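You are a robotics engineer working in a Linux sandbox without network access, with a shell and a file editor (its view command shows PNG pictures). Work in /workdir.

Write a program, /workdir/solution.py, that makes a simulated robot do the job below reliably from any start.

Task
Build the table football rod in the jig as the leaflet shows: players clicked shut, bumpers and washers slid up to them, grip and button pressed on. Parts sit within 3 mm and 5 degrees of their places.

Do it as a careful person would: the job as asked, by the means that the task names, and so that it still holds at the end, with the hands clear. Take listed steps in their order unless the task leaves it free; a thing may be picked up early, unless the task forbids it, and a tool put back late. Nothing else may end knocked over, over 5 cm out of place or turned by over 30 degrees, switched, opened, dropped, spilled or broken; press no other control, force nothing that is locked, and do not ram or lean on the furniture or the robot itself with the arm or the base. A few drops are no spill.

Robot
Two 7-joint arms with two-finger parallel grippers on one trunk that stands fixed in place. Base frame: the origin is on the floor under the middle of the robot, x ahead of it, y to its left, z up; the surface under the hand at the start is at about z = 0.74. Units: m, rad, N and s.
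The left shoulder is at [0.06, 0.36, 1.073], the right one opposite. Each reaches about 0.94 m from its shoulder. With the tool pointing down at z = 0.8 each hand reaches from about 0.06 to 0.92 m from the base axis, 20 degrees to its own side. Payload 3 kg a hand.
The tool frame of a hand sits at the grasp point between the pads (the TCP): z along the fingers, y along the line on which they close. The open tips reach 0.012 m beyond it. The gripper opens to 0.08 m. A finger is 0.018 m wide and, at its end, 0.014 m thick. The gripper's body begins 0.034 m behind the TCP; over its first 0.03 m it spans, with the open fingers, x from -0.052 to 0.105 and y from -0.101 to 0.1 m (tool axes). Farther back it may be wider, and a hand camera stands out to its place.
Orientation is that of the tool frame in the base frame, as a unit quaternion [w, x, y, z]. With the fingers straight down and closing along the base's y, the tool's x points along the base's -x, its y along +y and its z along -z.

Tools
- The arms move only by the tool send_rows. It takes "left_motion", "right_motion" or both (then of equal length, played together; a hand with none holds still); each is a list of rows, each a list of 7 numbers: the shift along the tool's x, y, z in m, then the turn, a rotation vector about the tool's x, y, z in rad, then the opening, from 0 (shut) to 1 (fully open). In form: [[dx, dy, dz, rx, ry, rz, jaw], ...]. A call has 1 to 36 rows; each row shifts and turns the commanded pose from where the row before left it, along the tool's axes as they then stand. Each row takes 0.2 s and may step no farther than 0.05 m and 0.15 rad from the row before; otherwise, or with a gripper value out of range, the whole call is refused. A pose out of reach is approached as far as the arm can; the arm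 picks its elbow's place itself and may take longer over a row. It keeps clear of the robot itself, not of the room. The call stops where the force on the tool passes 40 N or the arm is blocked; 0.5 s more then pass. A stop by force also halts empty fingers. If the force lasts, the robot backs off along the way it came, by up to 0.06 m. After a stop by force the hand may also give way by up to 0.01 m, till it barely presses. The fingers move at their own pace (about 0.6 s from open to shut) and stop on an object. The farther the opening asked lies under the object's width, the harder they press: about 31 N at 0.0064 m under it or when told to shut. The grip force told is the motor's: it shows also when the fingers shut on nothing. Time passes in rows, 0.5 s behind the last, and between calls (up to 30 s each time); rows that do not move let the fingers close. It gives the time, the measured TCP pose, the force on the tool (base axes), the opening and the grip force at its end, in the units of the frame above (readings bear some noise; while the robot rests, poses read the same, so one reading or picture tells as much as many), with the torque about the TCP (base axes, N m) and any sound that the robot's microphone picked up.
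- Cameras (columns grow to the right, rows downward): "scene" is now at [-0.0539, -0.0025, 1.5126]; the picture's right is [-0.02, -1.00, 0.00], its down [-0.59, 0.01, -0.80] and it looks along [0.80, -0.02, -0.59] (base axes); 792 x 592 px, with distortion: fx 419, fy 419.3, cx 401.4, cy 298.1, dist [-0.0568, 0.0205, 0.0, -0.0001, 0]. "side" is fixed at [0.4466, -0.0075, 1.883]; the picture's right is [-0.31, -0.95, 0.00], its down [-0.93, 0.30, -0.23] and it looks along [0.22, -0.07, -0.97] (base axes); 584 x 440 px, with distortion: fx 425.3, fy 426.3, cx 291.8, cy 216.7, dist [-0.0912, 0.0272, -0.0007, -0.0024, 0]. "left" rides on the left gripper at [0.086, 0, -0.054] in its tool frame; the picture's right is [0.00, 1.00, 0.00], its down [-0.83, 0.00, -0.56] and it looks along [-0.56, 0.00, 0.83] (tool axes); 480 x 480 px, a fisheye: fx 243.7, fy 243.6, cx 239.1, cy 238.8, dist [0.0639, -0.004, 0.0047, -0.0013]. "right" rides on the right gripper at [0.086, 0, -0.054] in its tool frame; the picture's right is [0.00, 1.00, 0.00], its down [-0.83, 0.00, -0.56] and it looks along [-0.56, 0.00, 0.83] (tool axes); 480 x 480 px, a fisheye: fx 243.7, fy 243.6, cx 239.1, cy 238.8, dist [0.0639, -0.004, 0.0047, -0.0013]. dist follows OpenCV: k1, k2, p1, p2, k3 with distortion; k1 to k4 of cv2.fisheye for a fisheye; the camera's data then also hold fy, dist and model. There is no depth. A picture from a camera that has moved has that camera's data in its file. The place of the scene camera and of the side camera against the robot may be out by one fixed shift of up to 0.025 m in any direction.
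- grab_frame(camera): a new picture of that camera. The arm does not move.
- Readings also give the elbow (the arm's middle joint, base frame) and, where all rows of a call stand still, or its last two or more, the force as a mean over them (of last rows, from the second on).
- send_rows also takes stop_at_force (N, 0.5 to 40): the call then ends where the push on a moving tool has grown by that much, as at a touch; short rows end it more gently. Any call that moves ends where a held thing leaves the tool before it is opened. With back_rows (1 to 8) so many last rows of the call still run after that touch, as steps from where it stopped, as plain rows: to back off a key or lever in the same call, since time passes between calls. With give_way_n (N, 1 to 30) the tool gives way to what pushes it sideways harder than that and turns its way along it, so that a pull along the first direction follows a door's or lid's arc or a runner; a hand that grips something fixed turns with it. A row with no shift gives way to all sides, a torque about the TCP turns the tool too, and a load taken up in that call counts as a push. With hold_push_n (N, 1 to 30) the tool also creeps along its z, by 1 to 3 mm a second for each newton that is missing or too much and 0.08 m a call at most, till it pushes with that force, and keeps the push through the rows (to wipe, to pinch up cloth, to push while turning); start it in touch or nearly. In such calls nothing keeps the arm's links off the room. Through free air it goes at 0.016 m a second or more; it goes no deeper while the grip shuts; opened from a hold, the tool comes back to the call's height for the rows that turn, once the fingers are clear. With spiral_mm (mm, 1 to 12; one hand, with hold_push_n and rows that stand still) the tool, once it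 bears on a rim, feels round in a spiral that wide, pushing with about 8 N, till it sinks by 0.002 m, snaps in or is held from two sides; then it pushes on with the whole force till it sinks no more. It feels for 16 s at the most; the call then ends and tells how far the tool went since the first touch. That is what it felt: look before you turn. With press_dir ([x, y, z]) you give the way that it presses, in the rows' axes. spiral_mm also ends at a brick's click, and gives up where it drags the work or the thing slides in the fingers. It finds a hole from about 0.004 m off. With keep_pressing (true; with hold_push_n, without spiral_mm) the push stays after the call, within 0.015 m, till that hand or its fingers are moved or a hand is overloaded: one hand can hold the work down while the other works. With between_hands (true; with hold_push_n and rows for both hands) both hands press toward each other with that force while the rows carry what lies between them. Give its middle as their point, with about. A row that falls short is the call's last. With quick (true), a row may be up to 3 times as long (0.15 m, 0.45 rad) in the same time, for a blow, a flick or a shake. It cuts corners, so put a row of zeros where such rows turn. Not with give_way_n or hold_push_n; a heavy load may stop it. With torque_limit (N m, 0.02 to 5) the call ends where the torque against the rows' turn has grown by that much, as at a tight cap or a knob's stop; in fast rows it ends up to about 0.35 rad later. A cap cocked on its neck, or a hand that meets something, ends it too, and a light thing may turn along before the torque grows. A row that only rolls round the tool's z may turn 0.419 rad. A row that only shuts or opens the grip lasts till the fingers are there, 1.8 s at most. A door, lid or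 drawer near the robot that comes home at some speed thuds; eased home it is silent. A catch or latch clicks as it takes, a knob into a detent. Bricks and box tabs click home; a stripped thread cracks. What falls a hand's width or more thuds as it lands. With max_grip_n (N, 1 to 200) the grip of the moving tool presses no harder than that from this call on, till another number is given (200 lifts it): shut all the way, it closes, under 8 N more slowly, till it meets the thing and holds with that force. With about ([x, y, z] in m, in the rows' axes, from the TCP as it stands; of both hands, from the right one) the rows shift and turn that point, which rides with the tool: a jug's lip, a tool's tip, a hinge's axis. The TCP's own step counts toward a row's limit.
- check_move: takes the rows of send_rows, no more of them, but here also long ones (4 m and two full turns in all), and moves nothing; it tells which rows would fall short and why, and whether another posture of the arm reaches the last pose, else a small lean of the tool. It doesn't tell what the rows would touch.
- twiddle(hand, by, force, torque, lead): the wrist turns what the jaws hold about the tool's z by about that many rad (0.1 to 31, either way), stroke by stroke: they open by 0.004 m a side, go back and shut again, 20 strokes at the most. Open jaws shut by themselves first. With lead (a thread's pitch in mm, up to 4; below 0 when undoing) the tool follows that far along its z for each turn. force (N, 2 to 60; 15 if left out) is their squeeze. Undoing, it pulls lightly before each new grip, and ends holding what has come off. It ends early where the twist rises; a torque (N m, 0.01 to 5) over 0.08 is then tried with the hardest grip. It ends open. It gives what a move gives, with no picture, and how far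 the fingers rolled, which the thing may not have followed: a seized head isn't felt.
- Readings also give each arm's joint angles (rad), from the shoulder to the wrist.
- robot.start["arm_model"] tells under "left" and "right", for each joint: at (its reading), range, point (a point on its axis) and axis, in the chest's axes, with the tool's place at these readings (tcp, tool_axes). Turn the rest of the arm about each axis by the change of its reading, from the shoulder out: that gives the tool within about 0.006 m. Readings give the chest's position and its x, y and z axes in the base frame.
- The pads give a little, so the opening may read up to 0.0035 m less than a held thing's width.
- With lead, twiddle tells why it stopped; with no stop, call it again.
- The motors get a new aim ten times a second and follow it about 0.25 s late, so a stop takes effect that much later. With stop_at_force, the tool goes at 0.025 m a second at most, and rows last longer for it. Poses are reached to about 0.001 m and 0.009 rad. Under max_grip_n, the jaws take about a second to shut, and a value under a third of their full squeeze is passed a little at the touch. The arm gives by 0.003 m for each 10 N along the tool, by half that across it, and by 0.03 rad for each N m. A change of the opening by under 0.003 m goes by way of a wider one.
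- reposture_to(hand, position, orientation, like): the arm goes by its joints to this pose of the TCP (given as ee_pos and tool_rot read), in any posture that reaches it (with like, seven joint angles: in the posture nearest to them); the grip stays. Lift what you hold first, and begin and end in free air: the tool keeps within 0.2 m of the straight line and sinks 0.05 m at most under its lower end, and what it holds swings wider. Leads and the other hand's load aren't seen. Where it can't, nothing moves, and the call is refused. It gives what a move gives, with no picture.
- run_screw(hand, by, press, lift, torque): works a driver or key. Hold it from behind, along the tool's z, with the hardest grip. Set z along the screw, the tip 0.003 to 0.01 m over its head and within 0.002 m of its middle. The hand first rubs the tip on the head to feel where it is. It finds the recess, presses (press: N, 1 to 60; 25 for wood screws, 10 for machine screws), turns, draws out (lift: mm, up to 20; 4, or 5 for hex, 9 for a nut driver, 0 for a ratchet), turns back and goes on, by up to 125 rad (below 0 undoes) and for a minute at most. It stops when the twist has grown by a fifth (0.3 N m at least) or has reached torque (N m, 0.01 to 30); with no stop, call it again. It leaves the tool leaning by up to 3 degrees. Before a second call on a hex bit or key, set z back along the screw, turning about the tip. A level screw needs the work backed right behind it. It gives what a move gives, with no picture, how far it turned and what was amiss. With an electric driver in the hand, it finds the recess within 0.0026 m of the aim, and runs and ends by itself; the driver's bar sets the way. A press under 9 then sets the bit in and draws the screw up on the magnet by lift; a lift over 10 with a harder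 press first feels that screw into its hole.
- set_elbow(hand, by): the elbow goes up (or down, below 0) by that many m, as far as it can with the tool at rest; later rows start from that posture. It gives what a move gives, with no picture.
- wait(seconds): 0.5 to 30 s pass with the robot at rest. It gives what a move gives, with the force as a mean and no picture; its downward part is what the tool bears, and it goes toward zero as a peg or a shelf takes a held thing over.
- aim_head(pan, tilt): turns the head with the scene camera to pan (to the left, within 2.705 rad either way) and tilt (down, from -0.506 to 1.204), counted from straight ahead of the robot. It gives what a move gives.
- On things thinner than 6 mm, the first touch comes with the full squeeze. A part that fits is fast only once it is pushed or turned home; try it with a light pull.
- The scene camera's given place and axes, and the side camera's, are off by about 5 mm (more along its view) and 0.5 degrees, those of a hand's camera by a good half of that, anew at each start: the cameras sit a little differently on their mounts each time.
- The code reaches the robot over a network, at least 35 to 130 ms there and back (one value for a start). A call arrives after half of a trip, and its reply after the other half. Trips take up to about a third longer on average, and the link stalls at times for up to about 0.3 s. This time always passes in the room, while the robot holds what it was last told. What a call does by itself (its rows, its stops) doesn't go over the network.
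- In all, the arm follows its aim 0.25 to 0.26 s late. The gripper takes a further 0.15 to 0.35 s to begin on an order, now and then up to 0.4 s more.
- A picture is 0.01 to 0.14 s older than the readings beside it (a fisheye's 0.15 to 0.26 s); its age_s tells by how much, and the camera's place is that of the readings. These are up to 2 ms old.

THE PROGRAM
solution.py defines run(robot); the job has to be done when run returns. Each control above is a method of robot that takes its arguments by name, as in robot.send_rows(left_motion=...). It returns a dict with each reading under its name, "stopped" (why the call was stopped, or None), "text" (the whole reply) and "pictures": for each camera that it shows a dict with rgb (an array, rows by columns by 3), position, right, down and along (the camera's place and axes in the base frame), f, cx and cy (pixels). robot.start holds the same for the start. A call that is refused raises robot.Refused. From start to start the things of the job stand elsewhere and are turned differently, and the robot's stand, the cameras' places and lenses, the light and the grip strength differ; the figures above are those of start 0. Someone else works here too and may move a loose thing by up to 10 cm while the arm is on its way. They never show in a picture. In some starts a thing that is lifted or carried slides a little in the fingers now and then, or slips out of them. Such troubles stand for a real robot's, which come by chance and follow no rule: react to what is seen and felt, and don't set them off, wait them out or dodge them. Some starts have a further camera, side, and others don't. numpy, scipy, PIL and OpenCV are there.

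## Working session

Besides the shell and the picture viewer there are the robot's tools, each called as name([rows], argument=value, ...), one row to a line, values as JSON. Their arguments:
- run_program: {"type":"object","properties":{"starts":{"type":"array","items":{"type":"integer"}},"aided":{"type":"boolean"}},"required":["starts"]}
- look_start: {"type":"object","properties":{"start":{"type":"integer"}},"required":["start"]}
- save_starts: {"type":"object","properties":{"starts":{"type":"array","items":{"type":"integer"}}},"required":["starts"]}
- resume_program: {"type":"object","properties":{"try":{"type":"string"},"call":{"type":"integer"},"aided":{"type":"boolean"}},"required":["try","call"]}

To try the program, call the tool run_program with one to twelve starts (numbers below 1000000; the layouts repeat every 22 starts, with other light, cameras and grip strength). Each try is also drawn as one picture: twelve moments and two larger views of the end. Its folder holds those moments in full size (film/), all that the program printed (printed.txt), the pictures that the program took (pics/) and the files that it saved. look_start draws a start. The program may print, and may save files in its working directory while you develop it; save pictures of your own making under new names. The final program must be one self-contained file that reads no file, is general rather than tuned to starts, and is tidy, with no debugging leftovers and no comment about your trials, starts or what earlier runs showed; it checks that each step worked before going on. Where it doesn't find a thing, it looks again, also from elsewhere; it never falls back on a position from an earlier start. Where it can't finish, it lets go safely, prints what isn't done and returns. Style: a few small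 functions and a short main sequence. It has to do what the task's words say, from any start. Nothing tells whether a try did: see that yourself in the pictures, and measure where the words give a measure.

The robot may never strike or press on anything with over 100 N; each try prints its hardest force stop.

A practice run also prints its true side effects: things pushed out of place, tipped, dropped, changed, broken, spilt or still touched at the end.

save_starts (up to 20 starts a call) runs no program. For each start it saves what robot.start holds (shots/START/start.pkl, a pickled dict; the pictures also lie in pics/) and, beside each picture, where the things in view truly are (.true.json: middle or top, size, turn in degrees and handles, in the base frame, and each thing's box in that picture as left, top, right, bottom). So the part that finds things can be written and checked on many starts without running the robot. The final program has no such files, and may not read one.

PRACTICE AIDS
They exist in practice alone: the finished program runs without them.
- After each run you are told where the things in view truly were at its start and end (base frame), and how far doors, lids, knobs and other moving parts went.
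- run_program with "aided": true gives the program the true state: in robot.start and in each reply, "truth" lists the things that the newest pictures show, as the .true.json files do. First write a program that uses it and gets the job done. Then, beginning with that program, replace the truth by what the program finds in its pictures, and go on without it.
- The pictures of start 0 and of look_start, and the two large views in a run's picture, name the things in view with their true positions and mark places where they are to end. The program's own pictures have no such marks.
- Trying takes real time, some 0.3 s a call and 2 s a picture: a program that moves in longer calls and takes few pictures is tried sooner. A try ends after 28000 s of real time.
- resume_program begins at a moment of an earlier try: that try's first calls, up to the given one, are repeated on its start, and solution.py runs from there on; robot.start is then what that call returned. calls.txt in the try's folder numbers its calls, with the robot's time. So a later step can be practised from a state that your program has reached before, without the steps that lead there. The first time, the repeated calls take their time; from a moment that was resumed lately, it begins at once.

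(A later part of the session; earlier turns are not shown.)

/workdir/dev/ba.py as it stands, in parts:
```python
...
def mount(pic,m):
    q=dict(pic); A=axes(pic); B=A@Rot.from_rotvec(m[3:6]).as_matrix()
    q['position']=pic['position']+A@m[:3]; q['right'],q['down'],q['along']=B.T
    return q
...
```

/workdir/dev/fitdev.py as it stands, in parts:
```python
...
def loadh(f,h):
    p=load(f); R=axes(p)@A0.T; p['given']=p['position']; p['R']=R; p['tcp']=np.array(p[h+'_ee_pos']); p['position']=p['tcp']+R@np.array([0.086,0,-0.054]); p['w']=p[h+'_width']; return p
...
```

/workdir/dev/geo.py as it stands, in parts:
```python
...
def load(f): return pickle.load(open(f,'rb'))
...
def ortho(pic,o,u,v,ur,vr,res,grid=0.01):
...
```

View /tmp/a.png

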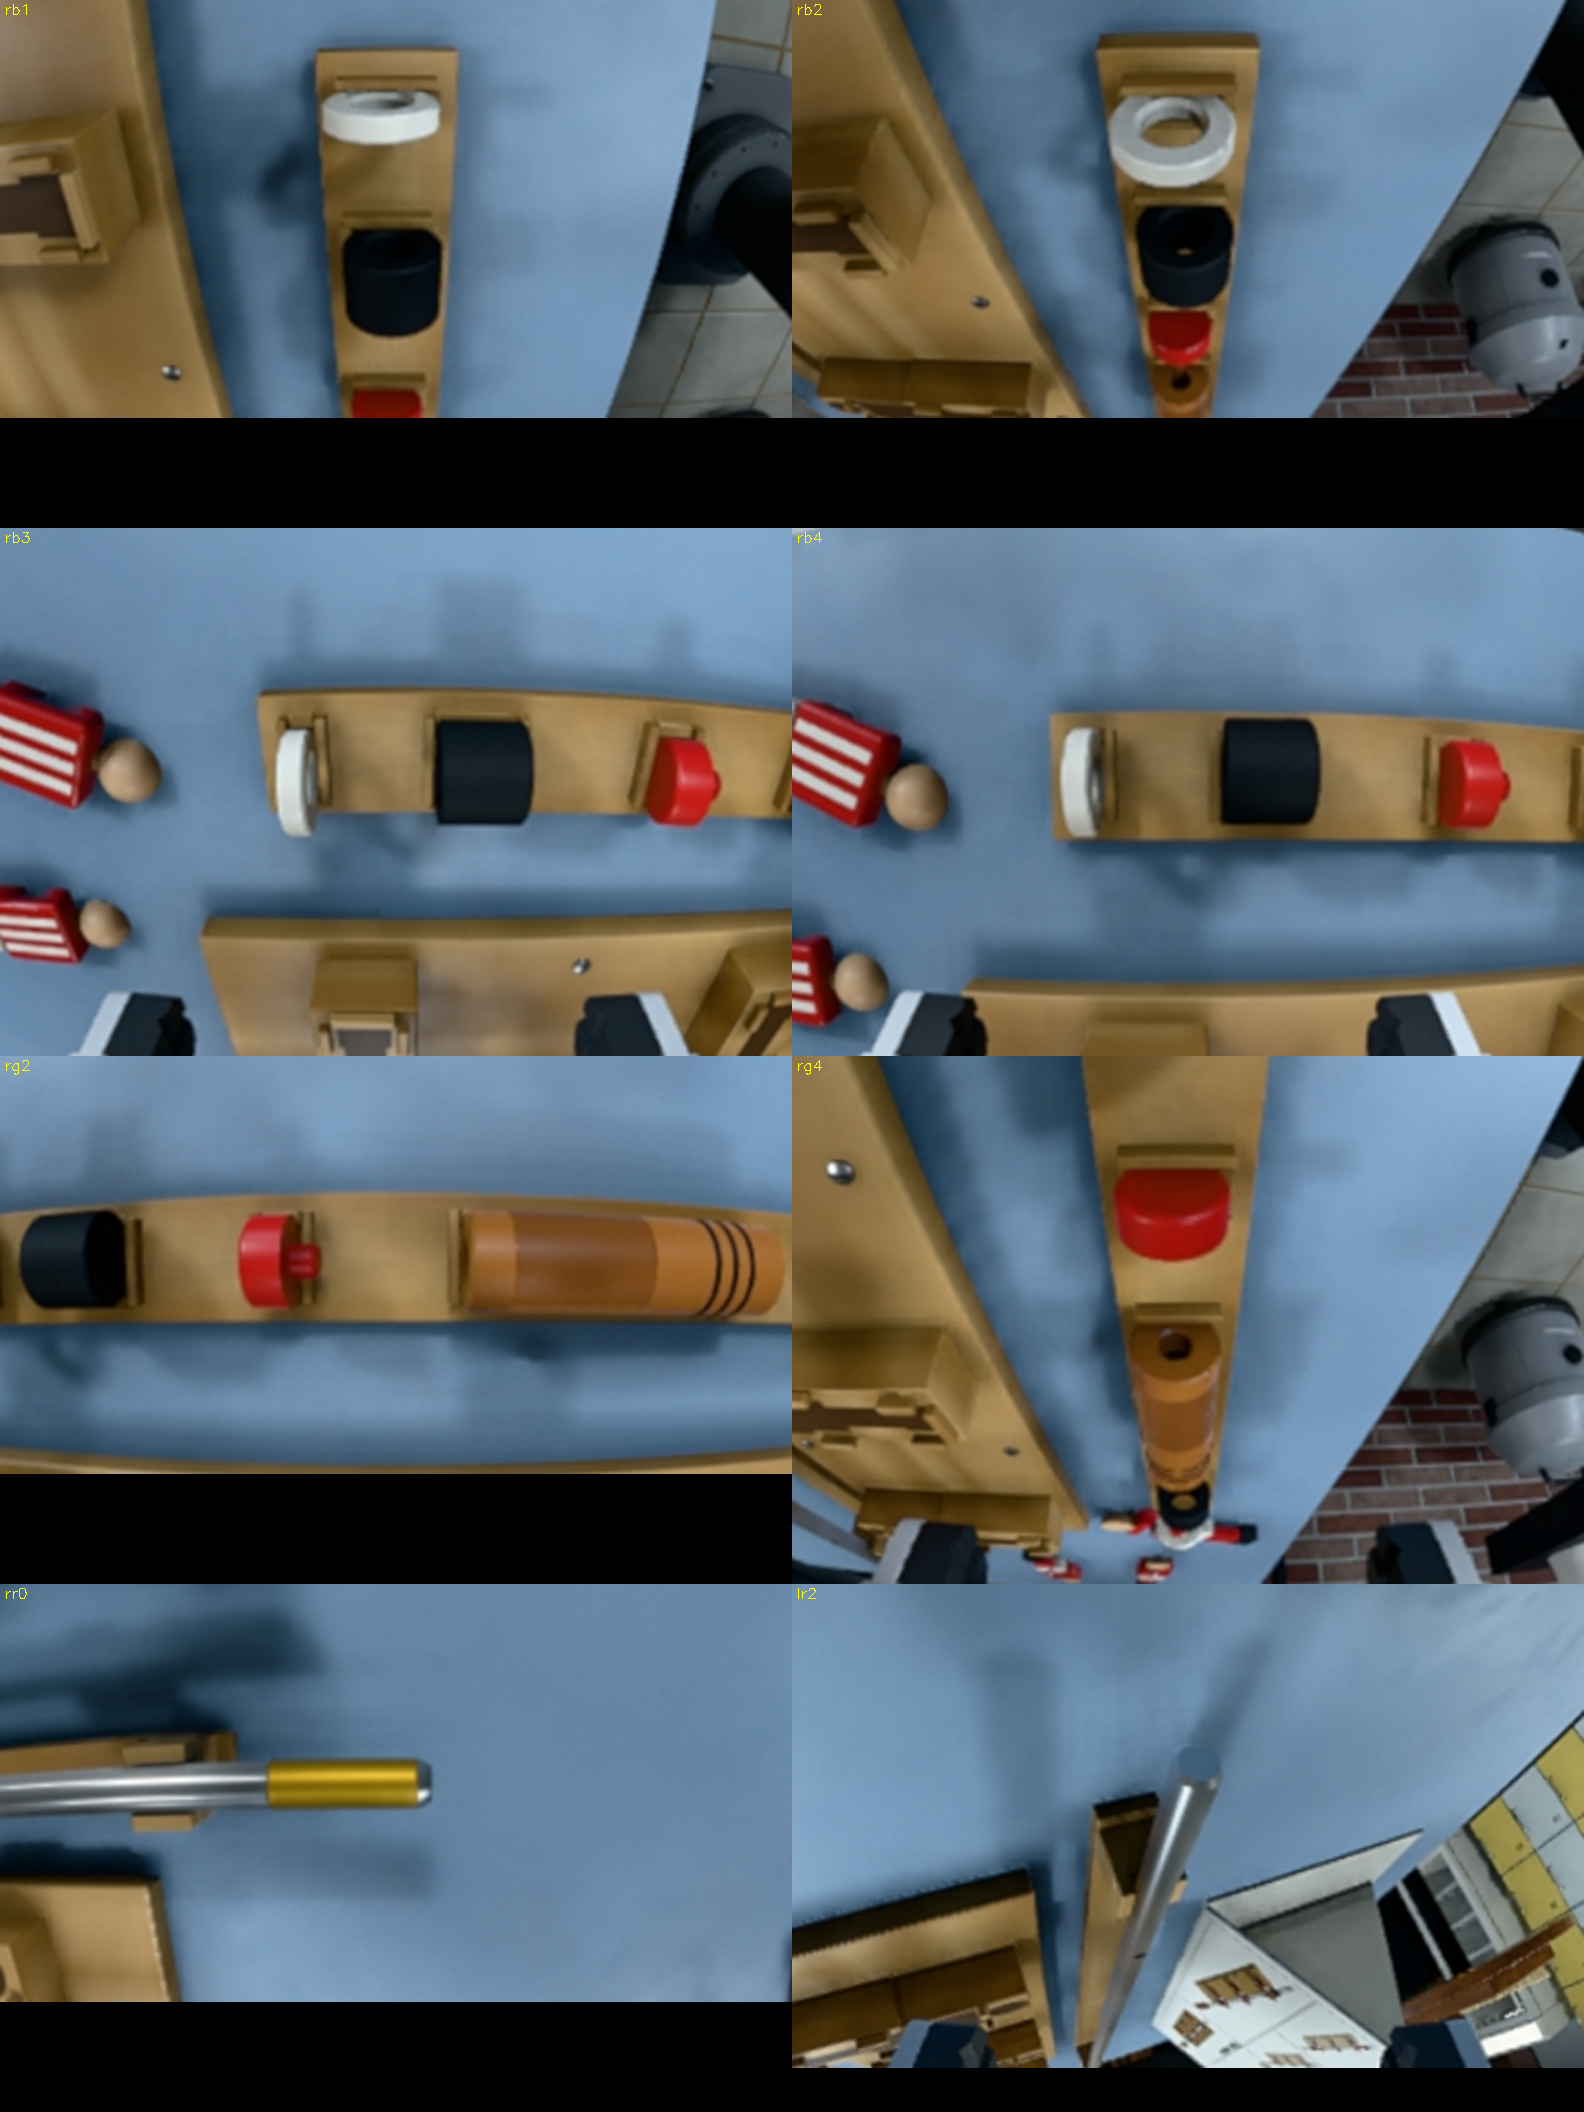

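```bash
cd /workdir/dev; python3 - <<'E'
from fitdev import *
mL,mR=np.load('mount_left.npy'),np.load('mount_right.npy')
R='../runs/007_start0/'
L=lambda n,h,r=R: mount(loadh(r+n+'.pkl',h),mL if h=='left' else mR)
u,v=(0,-1,0),(1,0,0)
ims=[ortho(L('rr0','right'),(0,0,0.7775),u,v,(0.22,0.49),(0.875,0.935),0.00018),
ortho(L('n10','right','../runs/006_start0/'),(0,0,0.784),u,v,(0.22,0.49),(0.885,0.925),0.00018),
ortho(L('n13','right','../runs/006_start0/'),(0,0,0.784),u,v,(-0.11,0.16),(0.885,0.925),0.00018),
ortho(L('lr0','left'),(0,0,0.7775),u,v,(-0.23,0.04),(0.875,0.935),0.00018),
ortho(L('rg2','right'),(0,0,0.763),u,v,(0.035,0.305),(0.612,0.668),0.00018)]
cv2.imwrite('/tmp/a.png',np.vstack([i[:,:1499] for i in ims]))
E
```

```text
(no output)
```

View /tmp/a.png

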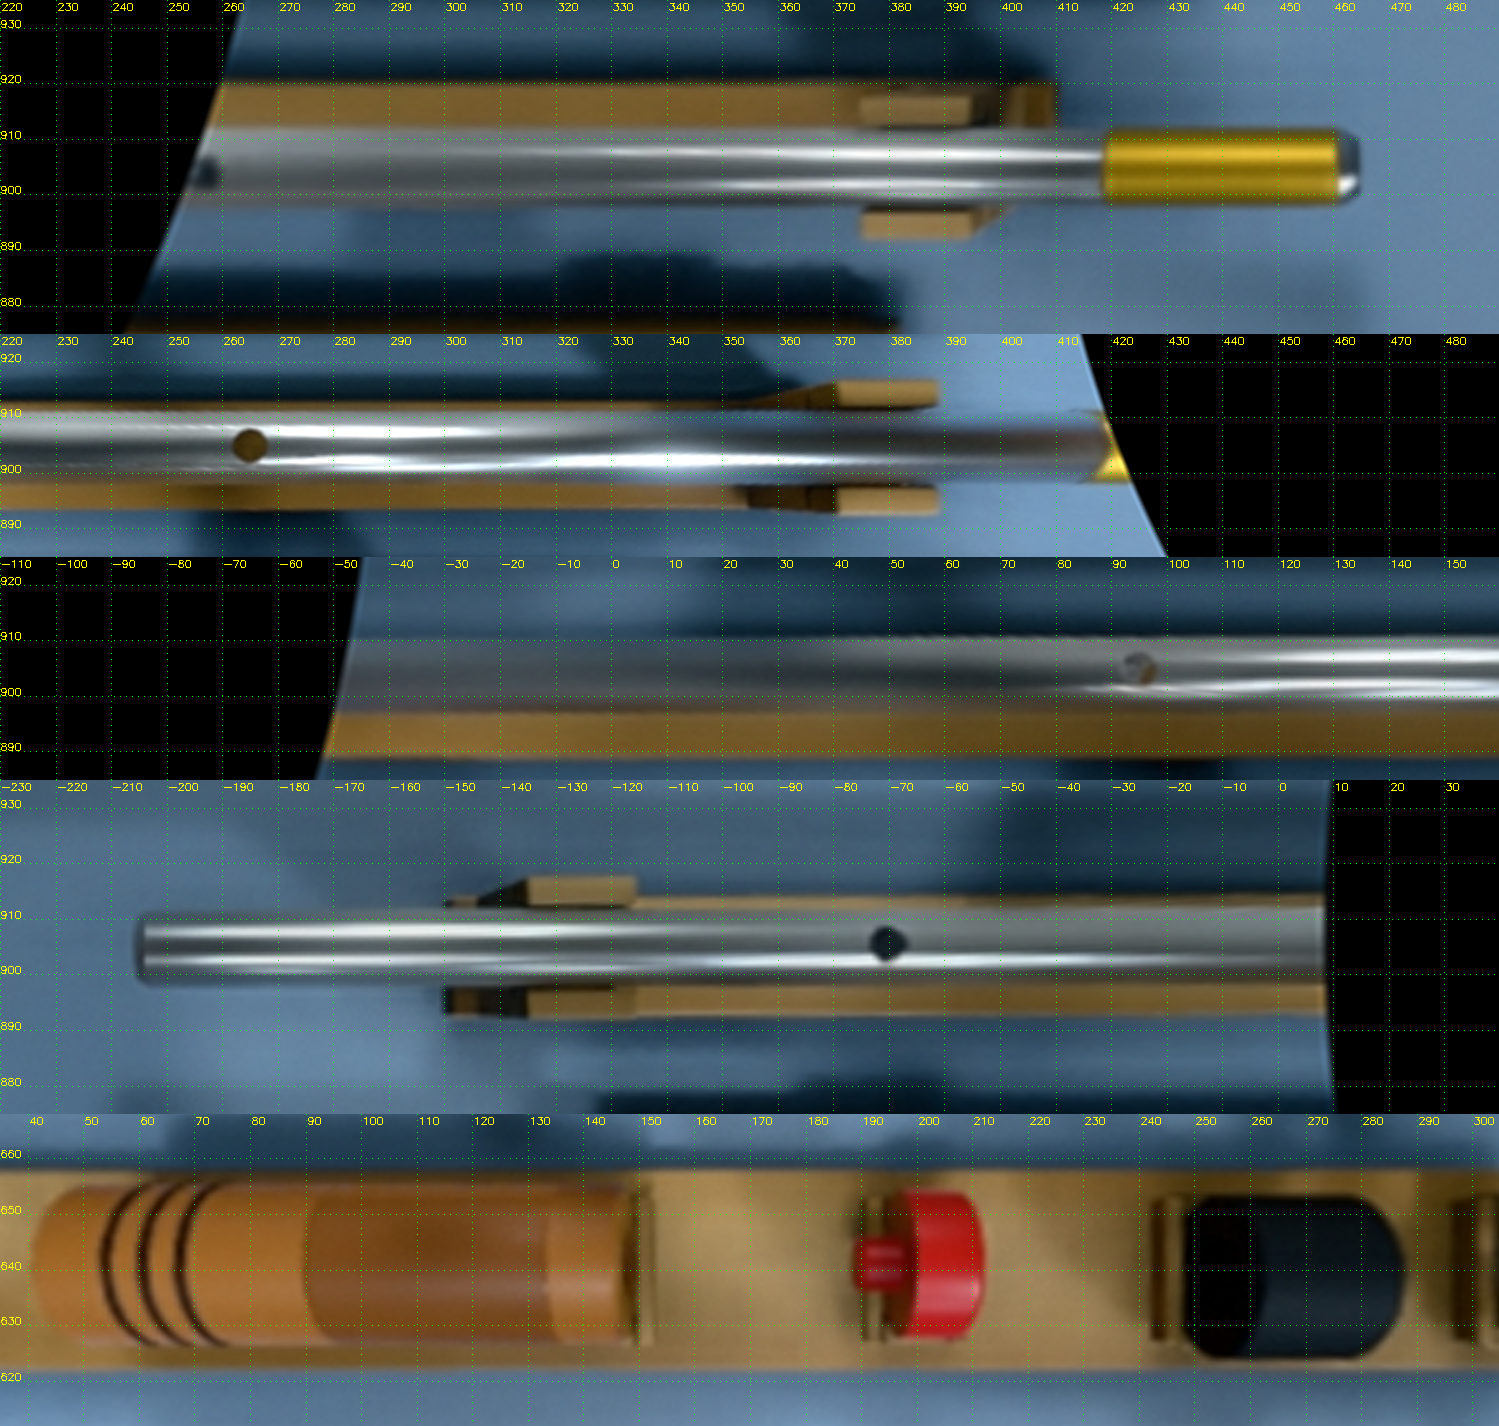

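```bash
cd /workdir/dev
cat > p1_motion.py <<'E'
"""Builds the table football rod in its jig with two arms, guided by the hand cameras and by feel."""
import itertools

import cv2
import numpy as np
from scipy.optimize import least_squares
from scipy.spatial.transform import Rotation

MM = 0.001
X, Y, Z = np.eye(3)


class Trouble(Exception):
    """A step did not work."""


# ---------------------------------------------------------------- poses (4 x 4 matrices)

def pose(place=(0, 0, 0), turn=(0, 0, 0)):
    """The pose with this place (m) and rotation vector (rad)."""
    T = np.eye(4)
    T[:3, :3], T[:3, 3] = Rotation.from_rotvec(turn).as_matrix(), place
    return T


def shift(x=0.0, y=0.0, z=0.0):
    """A shift in mm."""
    return pose(np.array([x, y, z]) * MM)


def spin(axis, degrees):
    return pose(turn=axis * np.radians(degrees))


def inv(T):
    return np.linalg.inv(T)


def apply(T, points):
    return np.asarray(points) @ T[:3, :3].T + T[:3, 3]


def turn_of(T):
    return Rotation.from_matrix(T[:3, :3]).as_rotvec()


def moved(T, by):
    """T shifted by a vector in base axes (m)."""
    return pose(by) @ T


def at_height(T, z):
    return moved(T, Z * (z - T[2, 3]))


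def heading(T):
    return np.degrees(np.arctan2(T[1, 0], T[0, 0]))


def wrap(degrees):
    return (degrees + 180) % 360 - 180


def unit(v):
    return v / (np.linalg.norm(v, axis=-1, keepdims=True) + 1e-12)


DOWN = spin(Y, 180)


# ---------------------------------------------------------------- the arms

class Arm:
    """One arm: its last reading, the pose it was told to take, and its opening."""

    def __init__(self, robot, name):
        self.robot, self.name = robot, name
        self.side = 1 if name == 'left' else -1
        chest = np.array(robot.start['chest position'])
        self.shoulder = chest + robot.start['arm_model'][name]['point'][0]
        self.read(robot.start)
        self.aim, self.opening = self.pose, self.width

    def read(self, reply):
        w, x, y, z = reply[self.name + '_tool_rot']
        self.pose = pose(reply[self.name + '_ee_pos'], Rotation.from_quat([x, y, z, w]).as_rotvec())
        self.force = np.array(reply[self.name + '_ft_force'])
        self.torque = np.array(reply[self.name + '_wrist_torque'])
        self.width = reply[self.name + '_width'] / MM
        self.reply = reply

    def mid_yaw(self, T):
        """The yaw at which the last wrist joint stands in the middle of its range."""
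        out = T[:3, 3] - 0.207 * T[:3, 2] - self.shoulder
        return np.degrees(np.arctan2(out[1], out[0])) - 45 * self.side

    def split(self, T):
        """A tool pose as place, lean (a level rotation vector) and yaw within the wrist's range."""
        axis = np.cross(-Z, T[:3, 2])
        lean = unit(axis) * np.arctan2(np.linalg.norm(axis), -T[2, 2])
        middle = self.mid_yaw(T)
        return np.r_[T[:3, 3], lean, middle + wrap(heading(pose(turn=-lean) @ T @ DOWN) - middle)]

    def stretch(self, T):
        """How far the wrist is from the shoulder at this tool pose."""
        out = T[:3, 3] - 0.207 * T[:3, 2] - self.shoulder
        along = out @ T[:3, 2]
        return np.hypot(along, np.linalg.norm(out - along * T[:3, 2]) - 0.088)

    def reaches(self, T, spare=0.0):
        return self.stretch(T) < 0.714 - spare and abs(self.split(T)[6] - self.mid_yaw(T)) < 158


def leg(starts, goals, step):
    """Poses along straight lines, equally many for each arm."""
    ends = {arm: (arm.split(starts[arm]), arm.split(goal)) for arm, goal in goals.items()}
    count = 1
    for a, b in ends.values():
        turn = np.linalg.norm(b[3:6] - a[3:6]) + np.radians(abs(b[6] - a[6]))
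        count = max(count, int(np.ceil(max(np.linalg.norm(b[:3] - a[:3]) / (step * MM), turn / 0.14))))
    return {arm: [pose(s[:3], s[3:6]) @ spin(Z, s[6]) @ DOWN for s in np.linspace(a, b, count + 1)[1:]]
            for arm, (a, b) in ends.items()}


def play(paths, **options):
    """Sends each arm through its list of poses. Returns why it stopped early, or None."""
    for first in range(0, len(next(iter(paths.values()))), 36):
        motion = {}
        for arm, path in paths.items():
            rows = motion[arm.name + '_motion'] = []
            for T in path[first:first + 36]:
                step, arm.aim = inv(arm.aim) @ T, T
                rows.append([*step[:3, 3].tolist(), *turn_of(step).tolist(), float(np.clip(arm.opening / 80, 0, 1))])
        reply = arm.robot.send_rows(**motion, **options)
        cut = reply['stopped'] or ('out of reach' if 'out of reach' in reply['text'] else None)
        for arm in paths:
            arm.read(reply)
            if cut or 'hold_push_n' in options:
                arm.aim = arm.pose
        if cut:
            return cut
    return None


def move(*stages, step=40, rest=0, **options):
    """Moves through stages, each a dict of arm: pose, then stands still for some rows."""
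    paths = {arm: [arm.aim] for arm in stages[0]}
    for goals in stages:
        for arm, poses in leg({arm: path[-1] for arm, path in paths.items()}, goals, step).items():
            paths[arm] += poses
    return play({arm: path[1:] + [path[-1]] * rest for arm, path in paths.items()}, **options)


def settle(goals, within=0.6):
    """Corrects the aim until the measured poses are within so many mm of the goals."""
    for gain in (1.0, 0.6, 0.5):
        errors = {arm: (goal[:3, 3] - arm.pose[:3, 3], turn_of(goal @ inv(arm.pose))) for arm, goal in goals.items()}
        if all(np.linalg.norm(e) < within * MM and np.linalg.norm(r) < 0.011 * within for e, r in errors.values()):
            return
        aims = {arm: pose(arm.aim[:3, 3] + gain * e, turn_of(pose(turn=gain * r) @ arm.aim))
                for arm, (e, r) in errors.items()}
        move(aims, rest=1)


def set_jaws(arms, opening, **options):
    """Opens or shuts the fingers (mm) and waits for them."""
    for arm in arms:
        arm.opening = opening
    play({arm: [arm.aim] * 6 for arm in arms}, **options)
E
cat > dbg.py <<'E'


import pickle
np.set_printoptions(precision=2, suppress=True, linewidth=170)
def say(arm, tag, goal=None):
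    L = arm.reply
    e = '' if goal is None else f"err {1000*(arm.pose[:3,3]-goal[:3,3])} {np.degrees(turn_of(arm.pose@inv(goal)))}"
    extra = [l[:150] for l in L['text'].split('\n') if not l.startswith(('left_', 'right_', 'time_s', 'chest', 'head', 'left joints', 'right joints', 'stopped in'))]
    print(f"{L['time_s']:.0f} {tag} {arm.name[0]} {(arm.pose[:3,3]*1000).round(1)} {e} F {arm.force} T {arm.torque} w {arm.width:.1f} g {L[arm.name+'_finger_force']} {(L['stopped'] or '')[:75]} {extra or ''}")
def snap(arm, name):
    r = arm.robot.grab_frame(camera=arm.name)
    pic = dict(r['pictures'][arm.name])
    for k in ('left_ee_pos','left_tool_rot','right_ee_pos','right_tool_rot','left_width','right_width'): pic[k] = arm.reply[k]
    pic['truth'] = r.get('truth')
    pickle.dump(pic, open(name + '.pkl', 'wb'))
    return r.get('truth')
def tool(x, y, z, yaw=0, fwd=0):
    return shift(x, y, z) @ spin(Y, -fwd) @ spin(Z, yaw) @ DOWN
E
cat > e5.py <<'E'
def run(robot):
    L, R = Arm(robot, 'left'), Arm(robot, 'right')
    Y0 = -129.7
    def pick(a, G, opening=50):
        a.opening = opening
        move({a: at_height(a.aim, max(0.88, a.aim[2,3]))}, {a: at_height(G, 0.88)}, {a: moved(G, Z*0.02)}, rest=2)
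        settle({a: moved(G, Z*0.02)})
        move({a: moved(a.aim, -Z*0.02)}, step=10, rest=1); say(a, 'at', G)
        set_jaws([a], 0); say(a, 'shut', G)
        move({a: at_height(a.aim, 0.84)}, step=20, rest=3); say(a, 'lifted')
    def put(a, G, name):
        move({a: at_height(a.aim, 0.86)}, {a: at_height(G, 0.86)}, {a: moved(G, Z*0.012)}, rest=2)
        settle({a: moved(G, Z*0.012)}); say(a, 'over', G); snap(a, name + 'a')
        move({a: moved(a.aim, -Z*0.017)}, step=2, stop_at_force=5); say(a, 'down', G)
        set_jaws([a], 46); say(a, 'open', G)
        move({a: at_height(a.aim, 0.83)}, step=20, rest=3); snap(a, name + 'b')
    def shell(x, y, yaw):   # truth centre -> frame at groove, bottom
        return shift(x, y, 740.3) @ spin(Z, yaw + 90) @ shift(22.5)
    def nest(k): return shift(810.2, Y0 + 170 * k, 780.3)
    def grip(u, tilt, flip=0): return tool(u, 0, 13.2 + abs(tilt) * 0.14, flip, tilt)
    move({R: tool(550, -420, 1000), L: tool(550, 250, 1000)})
    g = grip(-12, 8)
    pick(L, shell(641, 116, -115) @ g); put(L, nest(1) @ g, 'p0')
    g = grip(-12, 0)
    for k, s, flip in (0, shell(776, 279, 8), 0), (-1, shell(672, 287, 170), 0):
        if not L.reaches(s @ grip(-12, 0, flip)): flip = 180
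        pick(L, s @ grip(-12, 0, flip))
        relay = shift(565, 10, 740.3) @ spin(Z, -90 if not flip else 90)
        put(L, relay @ grip(-12, 0, flip), f'r{k}')
        move({L: at_height(L.aim, 0.9)}, {L: tool(550, 330, 950)})
        pick(R, relay @ grip(-12, 0, flip)); put(R, nest(k) @ grip(-12, 0, flip), f'p{k+2}')
        move({R: at_height(R.aim, 0.9)}, {R: tool(600, -400, 950)})
    # rod
    def hold(x, y, z, tilt=25): return {R: tool(x, y - 280, z, 90, tilt), L: tool(x, y + 300, z, -90, tilt)}
    G = hold(905, -130, 777.3)
    G = {a: T @ shift(0, 0, -2) for a, T in G.items()}
    print([a.stretch(T) for a, T in G.items()])
    L.opening = R.opening = 30
    back = {a: T @ shift(0, 0, -25) for a, T in G.items()}
    move({a: moved(T, [-0.06, 0, 0.08]) for a, T in back.items()}, back, rest=2); settle(back)
    snap(L, 'rodL0'); snap(R, 'rodR0')
    move({a: a.aim @ shift(0, 0, 25) for a in G}, step=10, rest=1)
    for a in G: say(a, 'rod at', G[a])
    set_jaws([L, R], 0)
    for a in G: say(a, 'rod shut', G[a])
    move({a: moved(a.aim, Z*0.045) for a in G}, step=10, rest=4)
    for a in G: say(a, 'rod up', G[a])
    H = {a: moved(T, np.array([810.2-905, Y0-35+130, 793.3-777.3])*MM) for a, T in G.items()}
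    over = {a: moved(T, Z*0.018) for a, T in H.items()}
    move({a: moved(T, Z*0.03) for a, T in H.items()}, over, step=20, rest=3); settle(over)
    for a in G: say(a, 'rod over', H[a])
    snap(L, 'rodL1'); snap(R, 'rodR1')
    move({a: moved(a.aim, -Z*0.024) for a in G}, step=2, stop_at_force=6)
    for a in G: say(a, 'rod down', H[a])
    set_jaws([L, R], 30)
    for a in G: say(a, 'rod open', H[a])
    move({a: a.aim @ shift(0, 0, -30) for a in G}, {a: at_height(a.aim, 0.88) for a in G}, rest=3)
    snap(L, 'rodL2'); print([t for t in snap(R, 'rodR2') if 'pegged' in t['name'] or 'rod' in t['name']])
E
cat p1_motion.py dbg.py e5.py > ../solution.py
```

```text
(no output)
```

run_program(starts=[0], aided=true)

```text
start 0: the program ran to its end; ended at 164 s after 95 calls; force stops 0; side effects: none; picture: runs/008_start0/film.png
truly, at the start (base frame, m): steel rod middle [0.905, -0.13, 0.777], turned 90.0 degrees; pegged player shell middle [0.641, 0.116, 0.749], turned -115.0 degrees; pegged player shell middle [0.776, 0.279, 0.749], turned 8.0 degrees; pegged player shell middle [0.672, 0.287, 0.749], turned 170.0 degrees; rubber bumper middle [0.639, 0.005, 0.763], turned 0.0 degrees; nylon washer middle [0.641, 0.056, 0.763], turned -180.0 degrees; rubber bumper middle [0.639, -0.265, 0.763], turned 0.0 degrees; nylon washer middle [0.642, -0.316, 0.763], turned -180.0 degrees; striped player shell middle [0.714, -0.464, 0.746], turned -2.0 degrees; striped player shell middle [0.624, -0.427, 0.746], turned -24.0 degrees; striped player shell middle [0.766, -0.668, 0.746], turned 107.0 degrees; wooden grip middle [0.641, -0.1, 0.762], turned 180.0 degrees; end button middle [0.641, -0.199, 0.761], turned 134.0 degrees
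truly, at the end (base frame, m): steel rod middle [0.81, -0.164, 0.793], turned 180.0 degrees; pegged player shell middle [0.788, 0.041, 0.789], turned -90.0 degrees; pegged player shell middle [0.788, -0.13, 0.789], turned -90.0 degrees; pegged player shell middle [0.788, -0.299, 0.789], turned -90.0 degrees; rubber bumper middle [0.639, 0.005, 0.763], turned 0.0 degrees; nylon washer middle [0.641, 0.056, 0.763], turned -180.0 degrees; rubber bumper middle [0.639, -0.265, 0.763], turned 0.0 degrees; nylon washer middle [0.642, -0.316, 0.763], turned -180.0 degrees; striped player shell middle [0.714, -0.464, 0.746], turned -2.0 degrees; striped player shell middle [0.624, -0.427, 0.746], turned -24.0 degrees; striped player shell middle [0.766, -0.668, 0.746], turned 107.0 degrees; wooden grip middle [0.641, -0.1, 0.762], turned 180.0 degrees; end button middle [0.641, -0.199, 0.761], turned 134.0 degrees; leaflet middle [1.084, -0.203, 0.873], turned -86.0 degrees
truly, parts that move: floor fan vanes turns from 0 (shut) to 180 (open) degrees: 0 at the start, 0 to 0 on the way, 0 at the end
34 -0.  ] F [ 0.4 -1.2 -0.5] T [0.02 0.01 0.04] w 46.2 g 0.0  
[np.float64(0.69342069353349), np.float64(0.7141051017764506)]
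146 rod at r [ 903.5 -410.5  779.7] err [-0.65 -0.5   0.59] [-0.22 -0.07 -0.13] F [-0.3  0.8 -0.4] T [0.02 0.   0.  ] w 30.3 g 0.2  
146 rod at l [903.9 170.1 779.3] err [-0.25  0.1   0.19] [-0.25  0.09  0.03] F [ 0.2  0.1 -0.2] T [-0.02  0.    0.01] w 30.4 g 0.0  
148 rod shut r [ 903.6 -410.6  779.8] err [-0.55 -0.6   0.69] [-0.22 -0.07 -0.13] F [ 1.1 -0.1  0. ] T [-0.04 -0.02 -0.01] w 13.5 g 30.9  
148 rod shut l [903.9 170.1 779.4] err [-0.25  0.1   0.29] [-0.25  0.09  0.03] F [ 0.4 -0.3  0.9] T [ 0.   -0.01  0.03] w 13.4 g 30.6  
151 rod up r [ 903.7 -410.2  825.6] err [-0.45 -0.2  46.49] [-0.22 -0.07 -0.13] F [ 0.7  0.  -1. ] T [-0.03  0.04  0.03] w 13.5 g 30.5  
151 rod up l [904.2 170.5 823.5] err [ 0.05  0.5  44.39] [-0.25  0.09  0.03] F [ 0.2 -0.3 -1.3] T [ 0.   -0.02  0.06] w 13.4 g 31.0  
156 rod over r [ 809.9 -445.3  812.7] err [ 0.55 -0.6  17.59] [-0.11  0.17 -0.27] F [-0.2 -2.4 -1.3] T [0.03 0.02 0.16] w 13.5 g 30.8  
156 rod over l [809.7 135.6 812.9] err [ 0.35  0.3  17.79] [ 0.21 -0.15 -0.2 ] F [-0.4  2.  -1.4] T [ 0.   -0.02  0.01] w 13.4 g 30.6  
160 rod down r [ 809.4 -444.9  795.8] err [ 0.05 -0.2   0.69] [-0.22 -0.07 -0.13] F [ 0.  -0.9 -0.6] T [0.11 0.   0.03] w 13.5 g 30.9 stopped in row 13 (right hand): the force on the tool changed by as much as 
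160 rod down l [809.2 135.6 795.3] err [-0.15  0.3   0.19] [ 0.02 -0.15 -0.08] F [-1.2  1.3  0.5] T [-0.15  0.    0.  ] w 13.4 g 30.3 stopped in row 13 (right hand): the force on the tool changed by as much as 
162 rod open r [ 808.7 -444.9  795.8] err [-0.65 -0.2   0.69] [-0.22 -0.07 -0.13] F [ 0.1  0.3 -0.2] T [ 0.03 -0.02 -0.05] w 30.2 g 0.0  
162 rod open l [809.2 135.6 795.3] err [-0.15  0.3   0.19] [ 0.02 -0.15 -0.08] F [-0.1 -0.2  0. ] T [-0.04 -0.01 -0.02] w 30.6 g 0.0  
[{'name': 'steel rod', 'centre': [0.81, -0.164, 0.793], 'size': [0.014, 0.014, 0.67], 'yaw': 180.0, 'tilt': 90, 'foot_top_z': [0.786, 0.8]}, {'name': 'pegged player shell', 'centre': [0.788, 0.041, 0.789], 'size': [0.034, 0.126, 0.018], 'yaw': -90.0, 'tilt': 0, 'foot_top_z': [0.78, 0.798]}, {'name': 'pegged player shell', 'centre': [0.788, -0.13, 0.789], 'size': [0.034, 0.126, 0.018], 'yaw': -90.0, 'tilt': 0, 'foot_top_z': [0.78, 0.798]}, {'name': 'pegged player shell', 'centre': [0.788, -0.299, 0.789], 'size': [0.034, 0.126, 0.018], 'yaw': -90.0, 'tilt': 0, 'foot_top_z': [0.78, 0.798]}]
```

```bash
cd /workdir/dev; cut -c1-230 ../runs/008_start0/printed.txt | head -34; tail -1 ../runs/008_start0/calls.txt
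```

```text
10 at l [651.1 112.4 755.3] err [0.58 0.84 0.68] [-0.02  0.02  0.46] F [-0.3  0.   0.5] T [ 0.01 -0.04  0.01] w 49.9 g 0.2  
12 shut l [651.  112.5 755.3] err [0.48 0.94 0.68] [-0.04 -0.09  0.47] F [ 0.7 -0.5  0.2] T [ 0.01  0.   -0.04] w 33.1 g 31.0  
14 lifted l [651.6 112.2 840.3]  F [-0.4  0.1 -0.6] T [ 0.03  0.01 -0.01] w 33.1 g 30.9  
20 over l [797.5  40.1 806.7] err [-0.7  -0.2  12.08] [-0.25 -0.15  0.33] F [-0.5 -0.1 -0.4] T [ 0.   -0.03 -0.02] w 33.1 g 30.7  
22 down l [797.8  40.8 795.6] err [-0.4   0.5   0.98] [-0.24 -0.15  0.21] F [ 0.4  0.  -0.2] T [-0.01 -0.03 -0.01] w 33.1 g 30.8 stopped in row 9 (left hand): the force on the tool changed by as much as w 
24 open l [797.7  40.8 795.6] err [-0.5   0.5   0.98] [-0.24 -0.15  0.21] F [0.  0.4 0. ] T [-0.01 -0.01  0.  ] w 46.3 g 0.0  
33 at l [775.2 289.5 753.6] err [0.66 0.1  0.1 ] [ 0.09 -0.08  0.19] F [-0.1 -0.9  0.8] T [-0.02  0.    0.01] w 50.1 g 0.0  
35 shut l [775.2 289.5 753.7] err [0.66 0.1  0.2 ] [ 0.09 -0.08  0.19] F [0.5 0.  0.4] T [ 0.01  0.01 -0.01] w 32.9 g 31.3  
38 lifted l [775.1 289.4 840.8]  F [ 0.2  0.  -1.8] T [0.04 0.01 0.01] w 32.9 g 30.8  
45 over l [565.2  22.2 765. ] err [ 0.2  0.2 11.5] [-0.16  0.    0.08] F [-0.1  0.5  0.3] T [-0.04  0.01 -0.02] w 32.9 g 30.7  
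48 down l [565.3  21.2 753.8] err [ 0.3 -0.8  0.3] [-0.16  0.    0.08] F [-0.3  0.7  0.8] T [-0.01  0.    0.01] w 32.9 g 30.9 stopped in row 8 (left hand): the force on the tool changed by as much as w 
50 open l [565.1  21.7 753.8] err [ 0.1 -0.3  0.3] [-0.16  0.    0.08] F [-0.4 -0.2 -0.3] T [-0.01 -0.02  0.  ] w 46.3 g 0.1  
62 at r [564.9  22.1 753.1] err [-0.1  0.1 -0.4] [ 0.16  0.   -0.  ] F [-0.2 -0.2  0.7] T [0.   0.01 0.  ] w 49.9 g 0.0  
64 shut r [564.9  22.  753. ] err [-0.1  0.  -0.5] [-0.16  0.   -0.08] F [-0.8  0.1  0.2] T [0.   0.03 0.01] w 33.6 g 31.2  
67 lifted r [565.7  22.5 839.7]  F [-0.6  0.4 -0.1] T [0.03 0.   0.03] w 33.6 g 30.8  
74 over r [ 798.8 -129.8  804.8] err [ 0.6 -0.1 11.3] [ 0.23 -0.11  0.11] F [ 0.  -0.1 -0.6] T [-0.02 -0.03  0.02] w 33.6 g 30.9  
76 down r [ 798.7 -128.8  795.6] err [0.5 0.9 2.1] [ 0.23 -0.11  0.11] F [ 0.1 -0.1  0.2] T [-0.04 -0.02  0.04] w 33.6 g 31.3 stopped in row 8 (right hand): the force on the tool changed by as much as  
78 open r [ 798.7 -128.8  795.6] err [0.5 0.9 2.1] [ 0.23 -0.11  0.11] F [-0.5  0.3 -0.7] T [ 0.03  0.02 -0.01] w 46.2 g 0.1  
90 at l [669.7 277.2 753.4] err [-0.48  0.54 -0.1 ] [-0.06  0.25 -0.14] F [ 0.7 -0.2 -0.3] T [-0.03  0.    0.02] w 50.3 g 0.0  
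92 shut l [669.8 276.8 753.5] err [-0.38  0.14  0.  ] [-0.01 -0.16 -0.23] F [-0.2  0.1 -1. ] T [0.01 0.01 0.01] w 33.3 g 31.4  
94 lifted l [670.4 276.7 839.7]  F [ 0.2  0.  -0.5] T [ 0.02 -0.03 -0.01] w 33.3 g 31.0  
98 over l [564.8  22.2 765.2] err [-0.2  0.2 11.7] [-0.08 -0.24 -0.  ] F [-0.3  0.6  0.3] T [ 0.01 -0.01  0.01] w 33.3 g 31.6  
101 down l [565.6  22.1 753.5] err [0.6 0.1 0. ] [-0.08 -0.24 -0.  ] F [ 0.4 -0.5  0.6] T [-0.02  0.04 -0.01] w 33.3 g 30.8 stopped in row 9 (left hand): the force on the tool changed by as much as w 
103 open l [565.5  22.6 753.5] err [0.5 0.6 0. ] [-0.08 -0.24 -0.  ] F [-0.5 -0.3  0. ] T [0.01 0.03 0.  ] w 46.4 g 0.0  
117 at r [564.9  22.5 753. ] err [-0.1  0.5 -0.5] [-0.32  0.16 -0.16] F [ 0.3 -0.6 -0.2] T [ 0.02 -0.01 -0.01] w 50.1 g 0.0  
119 shut r [564.9  22.5 753. ] err [-0.1  0.5 -0.5] [-0.24  0.24 -0.16] F [-0.3  0.5  0.2] T [ 0.   -0.01  0.  ] w 33.2 g 30.9  
121 lifted r [566.   22.3 841.3]  F [ 0.8  0.1 -0.8] T [0.   0.01 0.  ] w 33.2 g 31.2  
128 over r [ 798.6 -299.   804.9] err [ 0.4  0.7 11.4] [-0.23  0.   -0.11] F [-0.5 -0.8 -0.1] T [ 0.    0.02 -0.02] w 33.2 g 31.3  
131 down r [ 798.4 -299.   794.2] err [0.2 0.7 0.7] [-0.23  0.34 -0.  ] F [-0.4 -0.1 -0.3] T [ 0.01  0.01 -0.01] w 33.2 g 31.1 stopped in row 9 (right hand): the force on the tool changed by as much as  
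133 open r [ 798.4 -299.   794.2] err [0.2 0.7 0.7] [-0.23  0.34 -0.  ] F [ 0.4 -1.2 -0.5] T [0.02 0.01 0.04] w 46.2 g 0.0  
[np.float64(0.69342069353349), np.float64(0.7141051017764506)]
146 rod at r [ 903.5 -410.5  779.7] err [-0.65 -0.5   0.59] [-0.22 -0.07 -0.13] F [-0.3  0.8 -0.4] T [0.02 0.   0.  ] w 30.3 g 0.2  
146 rod at l [903.9 170.1 779.3] err [-0.25  0.1   0.19] [-0.25  0.09  0.03] F [ 0.2  0.1 -0.2] T [-0.02  0.    0.01] w 30.4 g 0.0  
148 rod shut r [ 903.6 -410.6  779.8] err [-0.55 -0.6   0.69] [-0.22 -0.07 -0.13] F [ 1.1 -0.1  0. ] T [-0.04 -0.02 -0.01] w 13.5 g 30.9  
95 163.7 s grab_frame
```

```bash
cd /workdir/dev; tail -4 ../runs/008_start0/calls.txt; cat >> dbg.py <<'E'
def resumed(robot):
    if 'arm_model' not in robot.start:
        robot.start['arm_model'] = {'left': {'point': [[0.06, 0.36, 0]]}, 'right': {'point': [[0.06, -0.36, 0]]}}
def show(truth, *names):
    print('   truth', [(t['name'][:7], t['centre'], t['yaw'], t['tilt']) for t in truth or [] if any(n in t['name'] for n in names)])
E
cat > e6.py <<'E'
Y0 = -129.7
def pick(a, G, opening=50):
    a.opening = opening
    move({a: at_height(a.aim, max(0.88, a.aim[2,3]))}, {a: at_height(G, 0.88)}, {a: moved(G, Z*0.025)}, rest=2)
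    settle({a: moved(G, Z*0.025)})
    move({a: moved(a.aim, -Z*0.025)}, step=10, rest=1); say(a, 'at', G)
    set_jaws([a], 0); say(a, 'shut', G)
    move({a: at_height(a.aim, 0.85)}, step=20, rest=3)
def shell(x, y, yaw):
    return shift(x, y, 740.3) @ spin(Z, yaw + 90) @ shift(22.5)
def grip(u, tilt, flip=0): return tool(u, 0, 13.2 + abs(tilt) * 0.14, flip, tilt)
def run(robot):
    resumed(robot)
    L, R = Arm(robot, 'left'), Arm(robot, 'right')
    def nest(k): return shift(810.2, Y0 + 170 * k, 793.3)
    move({R: tool(650, -420, 950, 90), L: tool(550, 330, 950)})
    for k, s, tilt in (-1, shell(714, -464, -2), 0), (0, shell(624, -427, -24), 0), (1, shell(766, -668, 107), 14):
        g = grip(-19, tilt)
        print(R.stretch(s @ g), R.reaches(s @ g), R.stretch(nest(k) @ g))
        if not R.reaches(s @ g):
            g0 = grip(-19, 0, 180); pick(R, s @ g0); s = shift(600, -450, 740.3) @ spin(Z, 90)
            move({R: at_height(s @ g0, 0.85)}, {R: moved(s @ g0, Z*0.001)}, rest=1); set_jaws([R], 50)
        pick(R, s @ g)
        a = R; G = nest(k) @ g
        move({a: at_height(a.aim, 0.87)}, {a: at_height(G, 0.87)}, {a: moved(G, Z*0.012)}, rest=2)
        settle({a: moved(G, Z*0.012)}); say(a, 'over', G); snap(a, f's{k+1}a')
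        move({a: moved(a.aim, -Z*0.017)}, step=2, stop_at_force=5); say(a, 'down', G)
        for i in range(4 if k < 1 else 0):
            move({a: moved(a.aim, -Z*0.002)}, rest=3); say(a, 'press', G)
        show(snap(a, f's{k+1}b'), 'striped')
        set_jaws([a], 46); say(a, 'open', G)
        move({a: at_height(a.aim, 0.85)}, step=20, rest=3); show(snap(a, f's{k+1}c'), 'striped')
    a.opening = 0
    G = nest(1) @ tool(-17, 0, 13 + 13.5, 0, 14)
    move({a: moved(G, Z * 0.01)}, rest=4)
    move({a: moved(a.aim, -Z*0.017)}, step=2, stop_at_force=4); say(a, 'tip down', G)
    for i in range(5):
        move({a: moved(a.aim, -Z*0.002)}, rest=3); say(a, 'press', G)
    move({a: at_height(a.aim, 0.86)}, step=20, rest=3); show(snap(a, f's{k+1}d'), 'striped')
    move({a: at_height(a.aim, 0.9)})
E
cat p1_motion.py dbg.py e6.py > ../solution.py
```

```text
92 161.7 s send_rows
93 163.5 s send_rows
94 163.6 s grab_frame
95 163.7 s grab_frame
```

resume_program(try="runs/008_start0", call=93, aided=true)

```text
start 0: the program ran to its end; ended at 284 s after 72 calls; force stops 0; side effects: none; picture: runs/009_start0/film.png
truly, at the start (base frame, m): steel rod middle [0.905, -0.13, 0.777], turned 90.0 degrees; pegged player shell middle [0.641, 0.116, 0.749], turned -115.0 degrees; pegged player shell middle [0.776, 0.279, 0.749], turned 8.0 degrees; pegged player shell middle [0.672, 0.287, 0.749], turned 170.0 degrees; rubber bumper middle [0.639, 0.005, 0.763], turned 0.0 degrees; nylon washer middle [0.641, 0.056, 0.763], turned -180.0 degrees; rubber bumper middle [0.639, -0.265, 0.763], turned 0.0 degrees; nylon washer middle [0.642, -0.316, 0.763], turned -180.0 degrees; striped player shell middle [0.714, -0.464, 0.746], turned -2.0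 degrees; striped player shell middle [0.624, -0.427, 0.746], turned -24.0 degrees; striped player shell middle [0.766, -0.668, 0.746], turned 107.0 degrees; wooden grip middle [0.641, -0.1, 0.762], turned 180.0 degrees; end button middle [0.641, -0.199, 0.761], turned 134.0 degrees
truly, at the end (base frame, m): steel rod middle [0.81, -0.164, 0.793], turned 126.0 degrees; pegged player shell middle [0.787, 0.041, 0.789], turned -90.0 degrees; pegged player shell middle [0.788, -0.13, 0.789], turned -90.0 degrees; pegged player shell middle [0.788, -0.3, 0.789], turned -90.0 degrees; rubber bumper middle [0.639, 0.005, 0.763], turned 0.0 degrees; nylon washer middle [0.641, 0.056, 0.763], turned -180.0 degrees; rubber bumper middle [0.639, -0.265, 0.763], turned 0.0 degrees; nylon washer middle [0.642, -0.316, 0.763], turned -180.0 degrees; striped player shell middle [0.788, -0.3, 0.8], turned -90.0 degrees; striped player shell middle [0.788, -0.129, 0.8], turned -90.0 degrees; striped player shell middle [0.711, -0.605, 0.746], turned 71.0 degrees; wooden grip middle [0.641, -0.1, 0.762], turned 180.0 degrees; end button middle [0.641, -0.199, 0.761], turned 134.0 degrees; leaflet middle [1.084, -0.203, 0.873], turned -86.0 degrees; floor fan vanes middle [0.45, 0.764, 0.99], turned to 0.0 degrees (shut 0.0, open 180.0)
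truly, parts that move: floor fan vanes turns from 0 (shut) to 180 (open) degrees: 0 at the start, 0 to 0 on the way, 0 at the end
 -129.4  806.6] err [0.5 0.3 0.1] [-0.23 -0.11 -0.11] F [-0.1  0.6  0.3] T [0.02 0.02 0.01] w 45.9 g 0.1  
   truth [('striped', [0.788, -0.3, 0.8], -90.0, 0), ('striped', [0.788, -0.129, 0.8], -90.0, 0), ('striped', [0.766, -0.668, 0.746], 107.0, 0)]
0.7266715271010502 False 0.7085886125370473
235 at r [ 762.7 -669.3  753.3] err [ 0.05 -0.28 -0.2 ] [-0.13  0.1   0.02] F [-1.1  0.1 -0.4] T [ 0.02  0.03 -0.01] w 50.1 g 0.0  
238 shut r [ 762.7 -669.3  753.2] err [ 0.05 -0.28 -0.3 ] [-0.13  0.1   0.02] F [-0.5  0.9  0.5] T [-0.04  0.01 -0.02] w 33.2 g 31.1  
253 at r [ 599.4 -468.7  755.3] err [-0.6   0.3  -0.16] [ 0.06  0.09 -0.07] F [-0.4 -0.1  1.2] T [-0.03 -0.01  0.01] w 49.7 g 0.0  
256 shut r [ 599.4 -469.   755.4] err [-0.6   0.   -0.06] [-0.27  0.06  0.17] F [-0.8 -0.4  0.5] T [ 0.02 -0.02  0.  ] w 0.0 g 24.3  
263 over r [790.9  40.3 820.6] err [-0.3  -0.   12.14] [0.11 0.11 0.01] F [-0.2 -0.8 -0.2] T [ 0.02 -0.01  0.02] w 0.0 g 23.8  
266 down r [791.2  40.3 807.1] err [ 0.   -0.   -1.36] [0.11 0.11 0.01] F [0.4 0.5 0. ] T [-0.04 -0.02  0.02] w 0.0 g 23.7 stopped in row 9 (right hand): the force on the tool changed by as much as  
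   truth [('striped', [0.788, -0.3, 0.8], -90.0, 0), ('striped', [0.788, -0.129, 0.8], -90.0, 0), ('striped', [0.711, -0.605, 0.746], 71.0, 0)]
268 open r [791.   39.8 806.6] err [-0.2  -0.5  -1.86] [-0.34  0.11 -0.04] F [ 0.  -0.4  0.3] T [ 0.01 -0.01  0.  ] w 46.4 g 0.1  
   truth [('striped', [0.788, -0.3, 0.8], -90.0, 0), ('striped', [0.788, -0.129, 0.8], -90.0, 0), ('striped', [0.711, -0.605, 0.746], 71.0, 0)]
274 tip down r [793.1  40.9 813.4] err [-0.1  0.6 -6.4] [-0.23 -0.14 -0.03] F [0.4 0.5 0.4] T [ 0.01 -0.01 -0.02] w 0.2 g 24.1  
276 press r [793.2  40.7 811.3] err [ 0.   0.4 -8.5] [-0.23 -0.14 -0.03] F [-0.2 -0.1  1. ] T [-0.03  0.01 -0.01] w 0.2 g 24.1  
277 press r [792.5  40.3 809.4] err [ -0.7  -0.  -10.4] [-0.23 -0.14 -0.03] F [ 0.1  0.5 -0.6] T [-0.05  0.02 -0.01] w 0.2 g 24.0  
278 press r [792.7  40.4 807.5] err [ -0.5   0.1 -12.3] [-0.23 -0.14 -0.03] F [-0.4  0.  -0.1] T [0.02 0.01 0.01] w 0.2 g 24.0  
280 press r [792.8  40.6 807.1] err [ -0.4   0.3 -12.7] [-0.11 -0.14 -0.01] F [-0.1  0.8  2.4] T [ 0.01  0.02 -0.03] w 0.2 g 24.2  
281 press r [793.   40.6 807.1] err [ -0.2   0.3 -12.7] [-0.11 -0.14 -0.01] F [-1.8 -1.   5.1] T [0.03 0.05 0.06] w 0.2 g 24.3  
   truth [('striped', [0.788, -0.3, 0.8], -90.0, 0), ('striped', [0.788, -0.129, 0.8], -90.0, 0), ('striped', [0.711, -0.605, 0.746], 71.0, 0)]
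```

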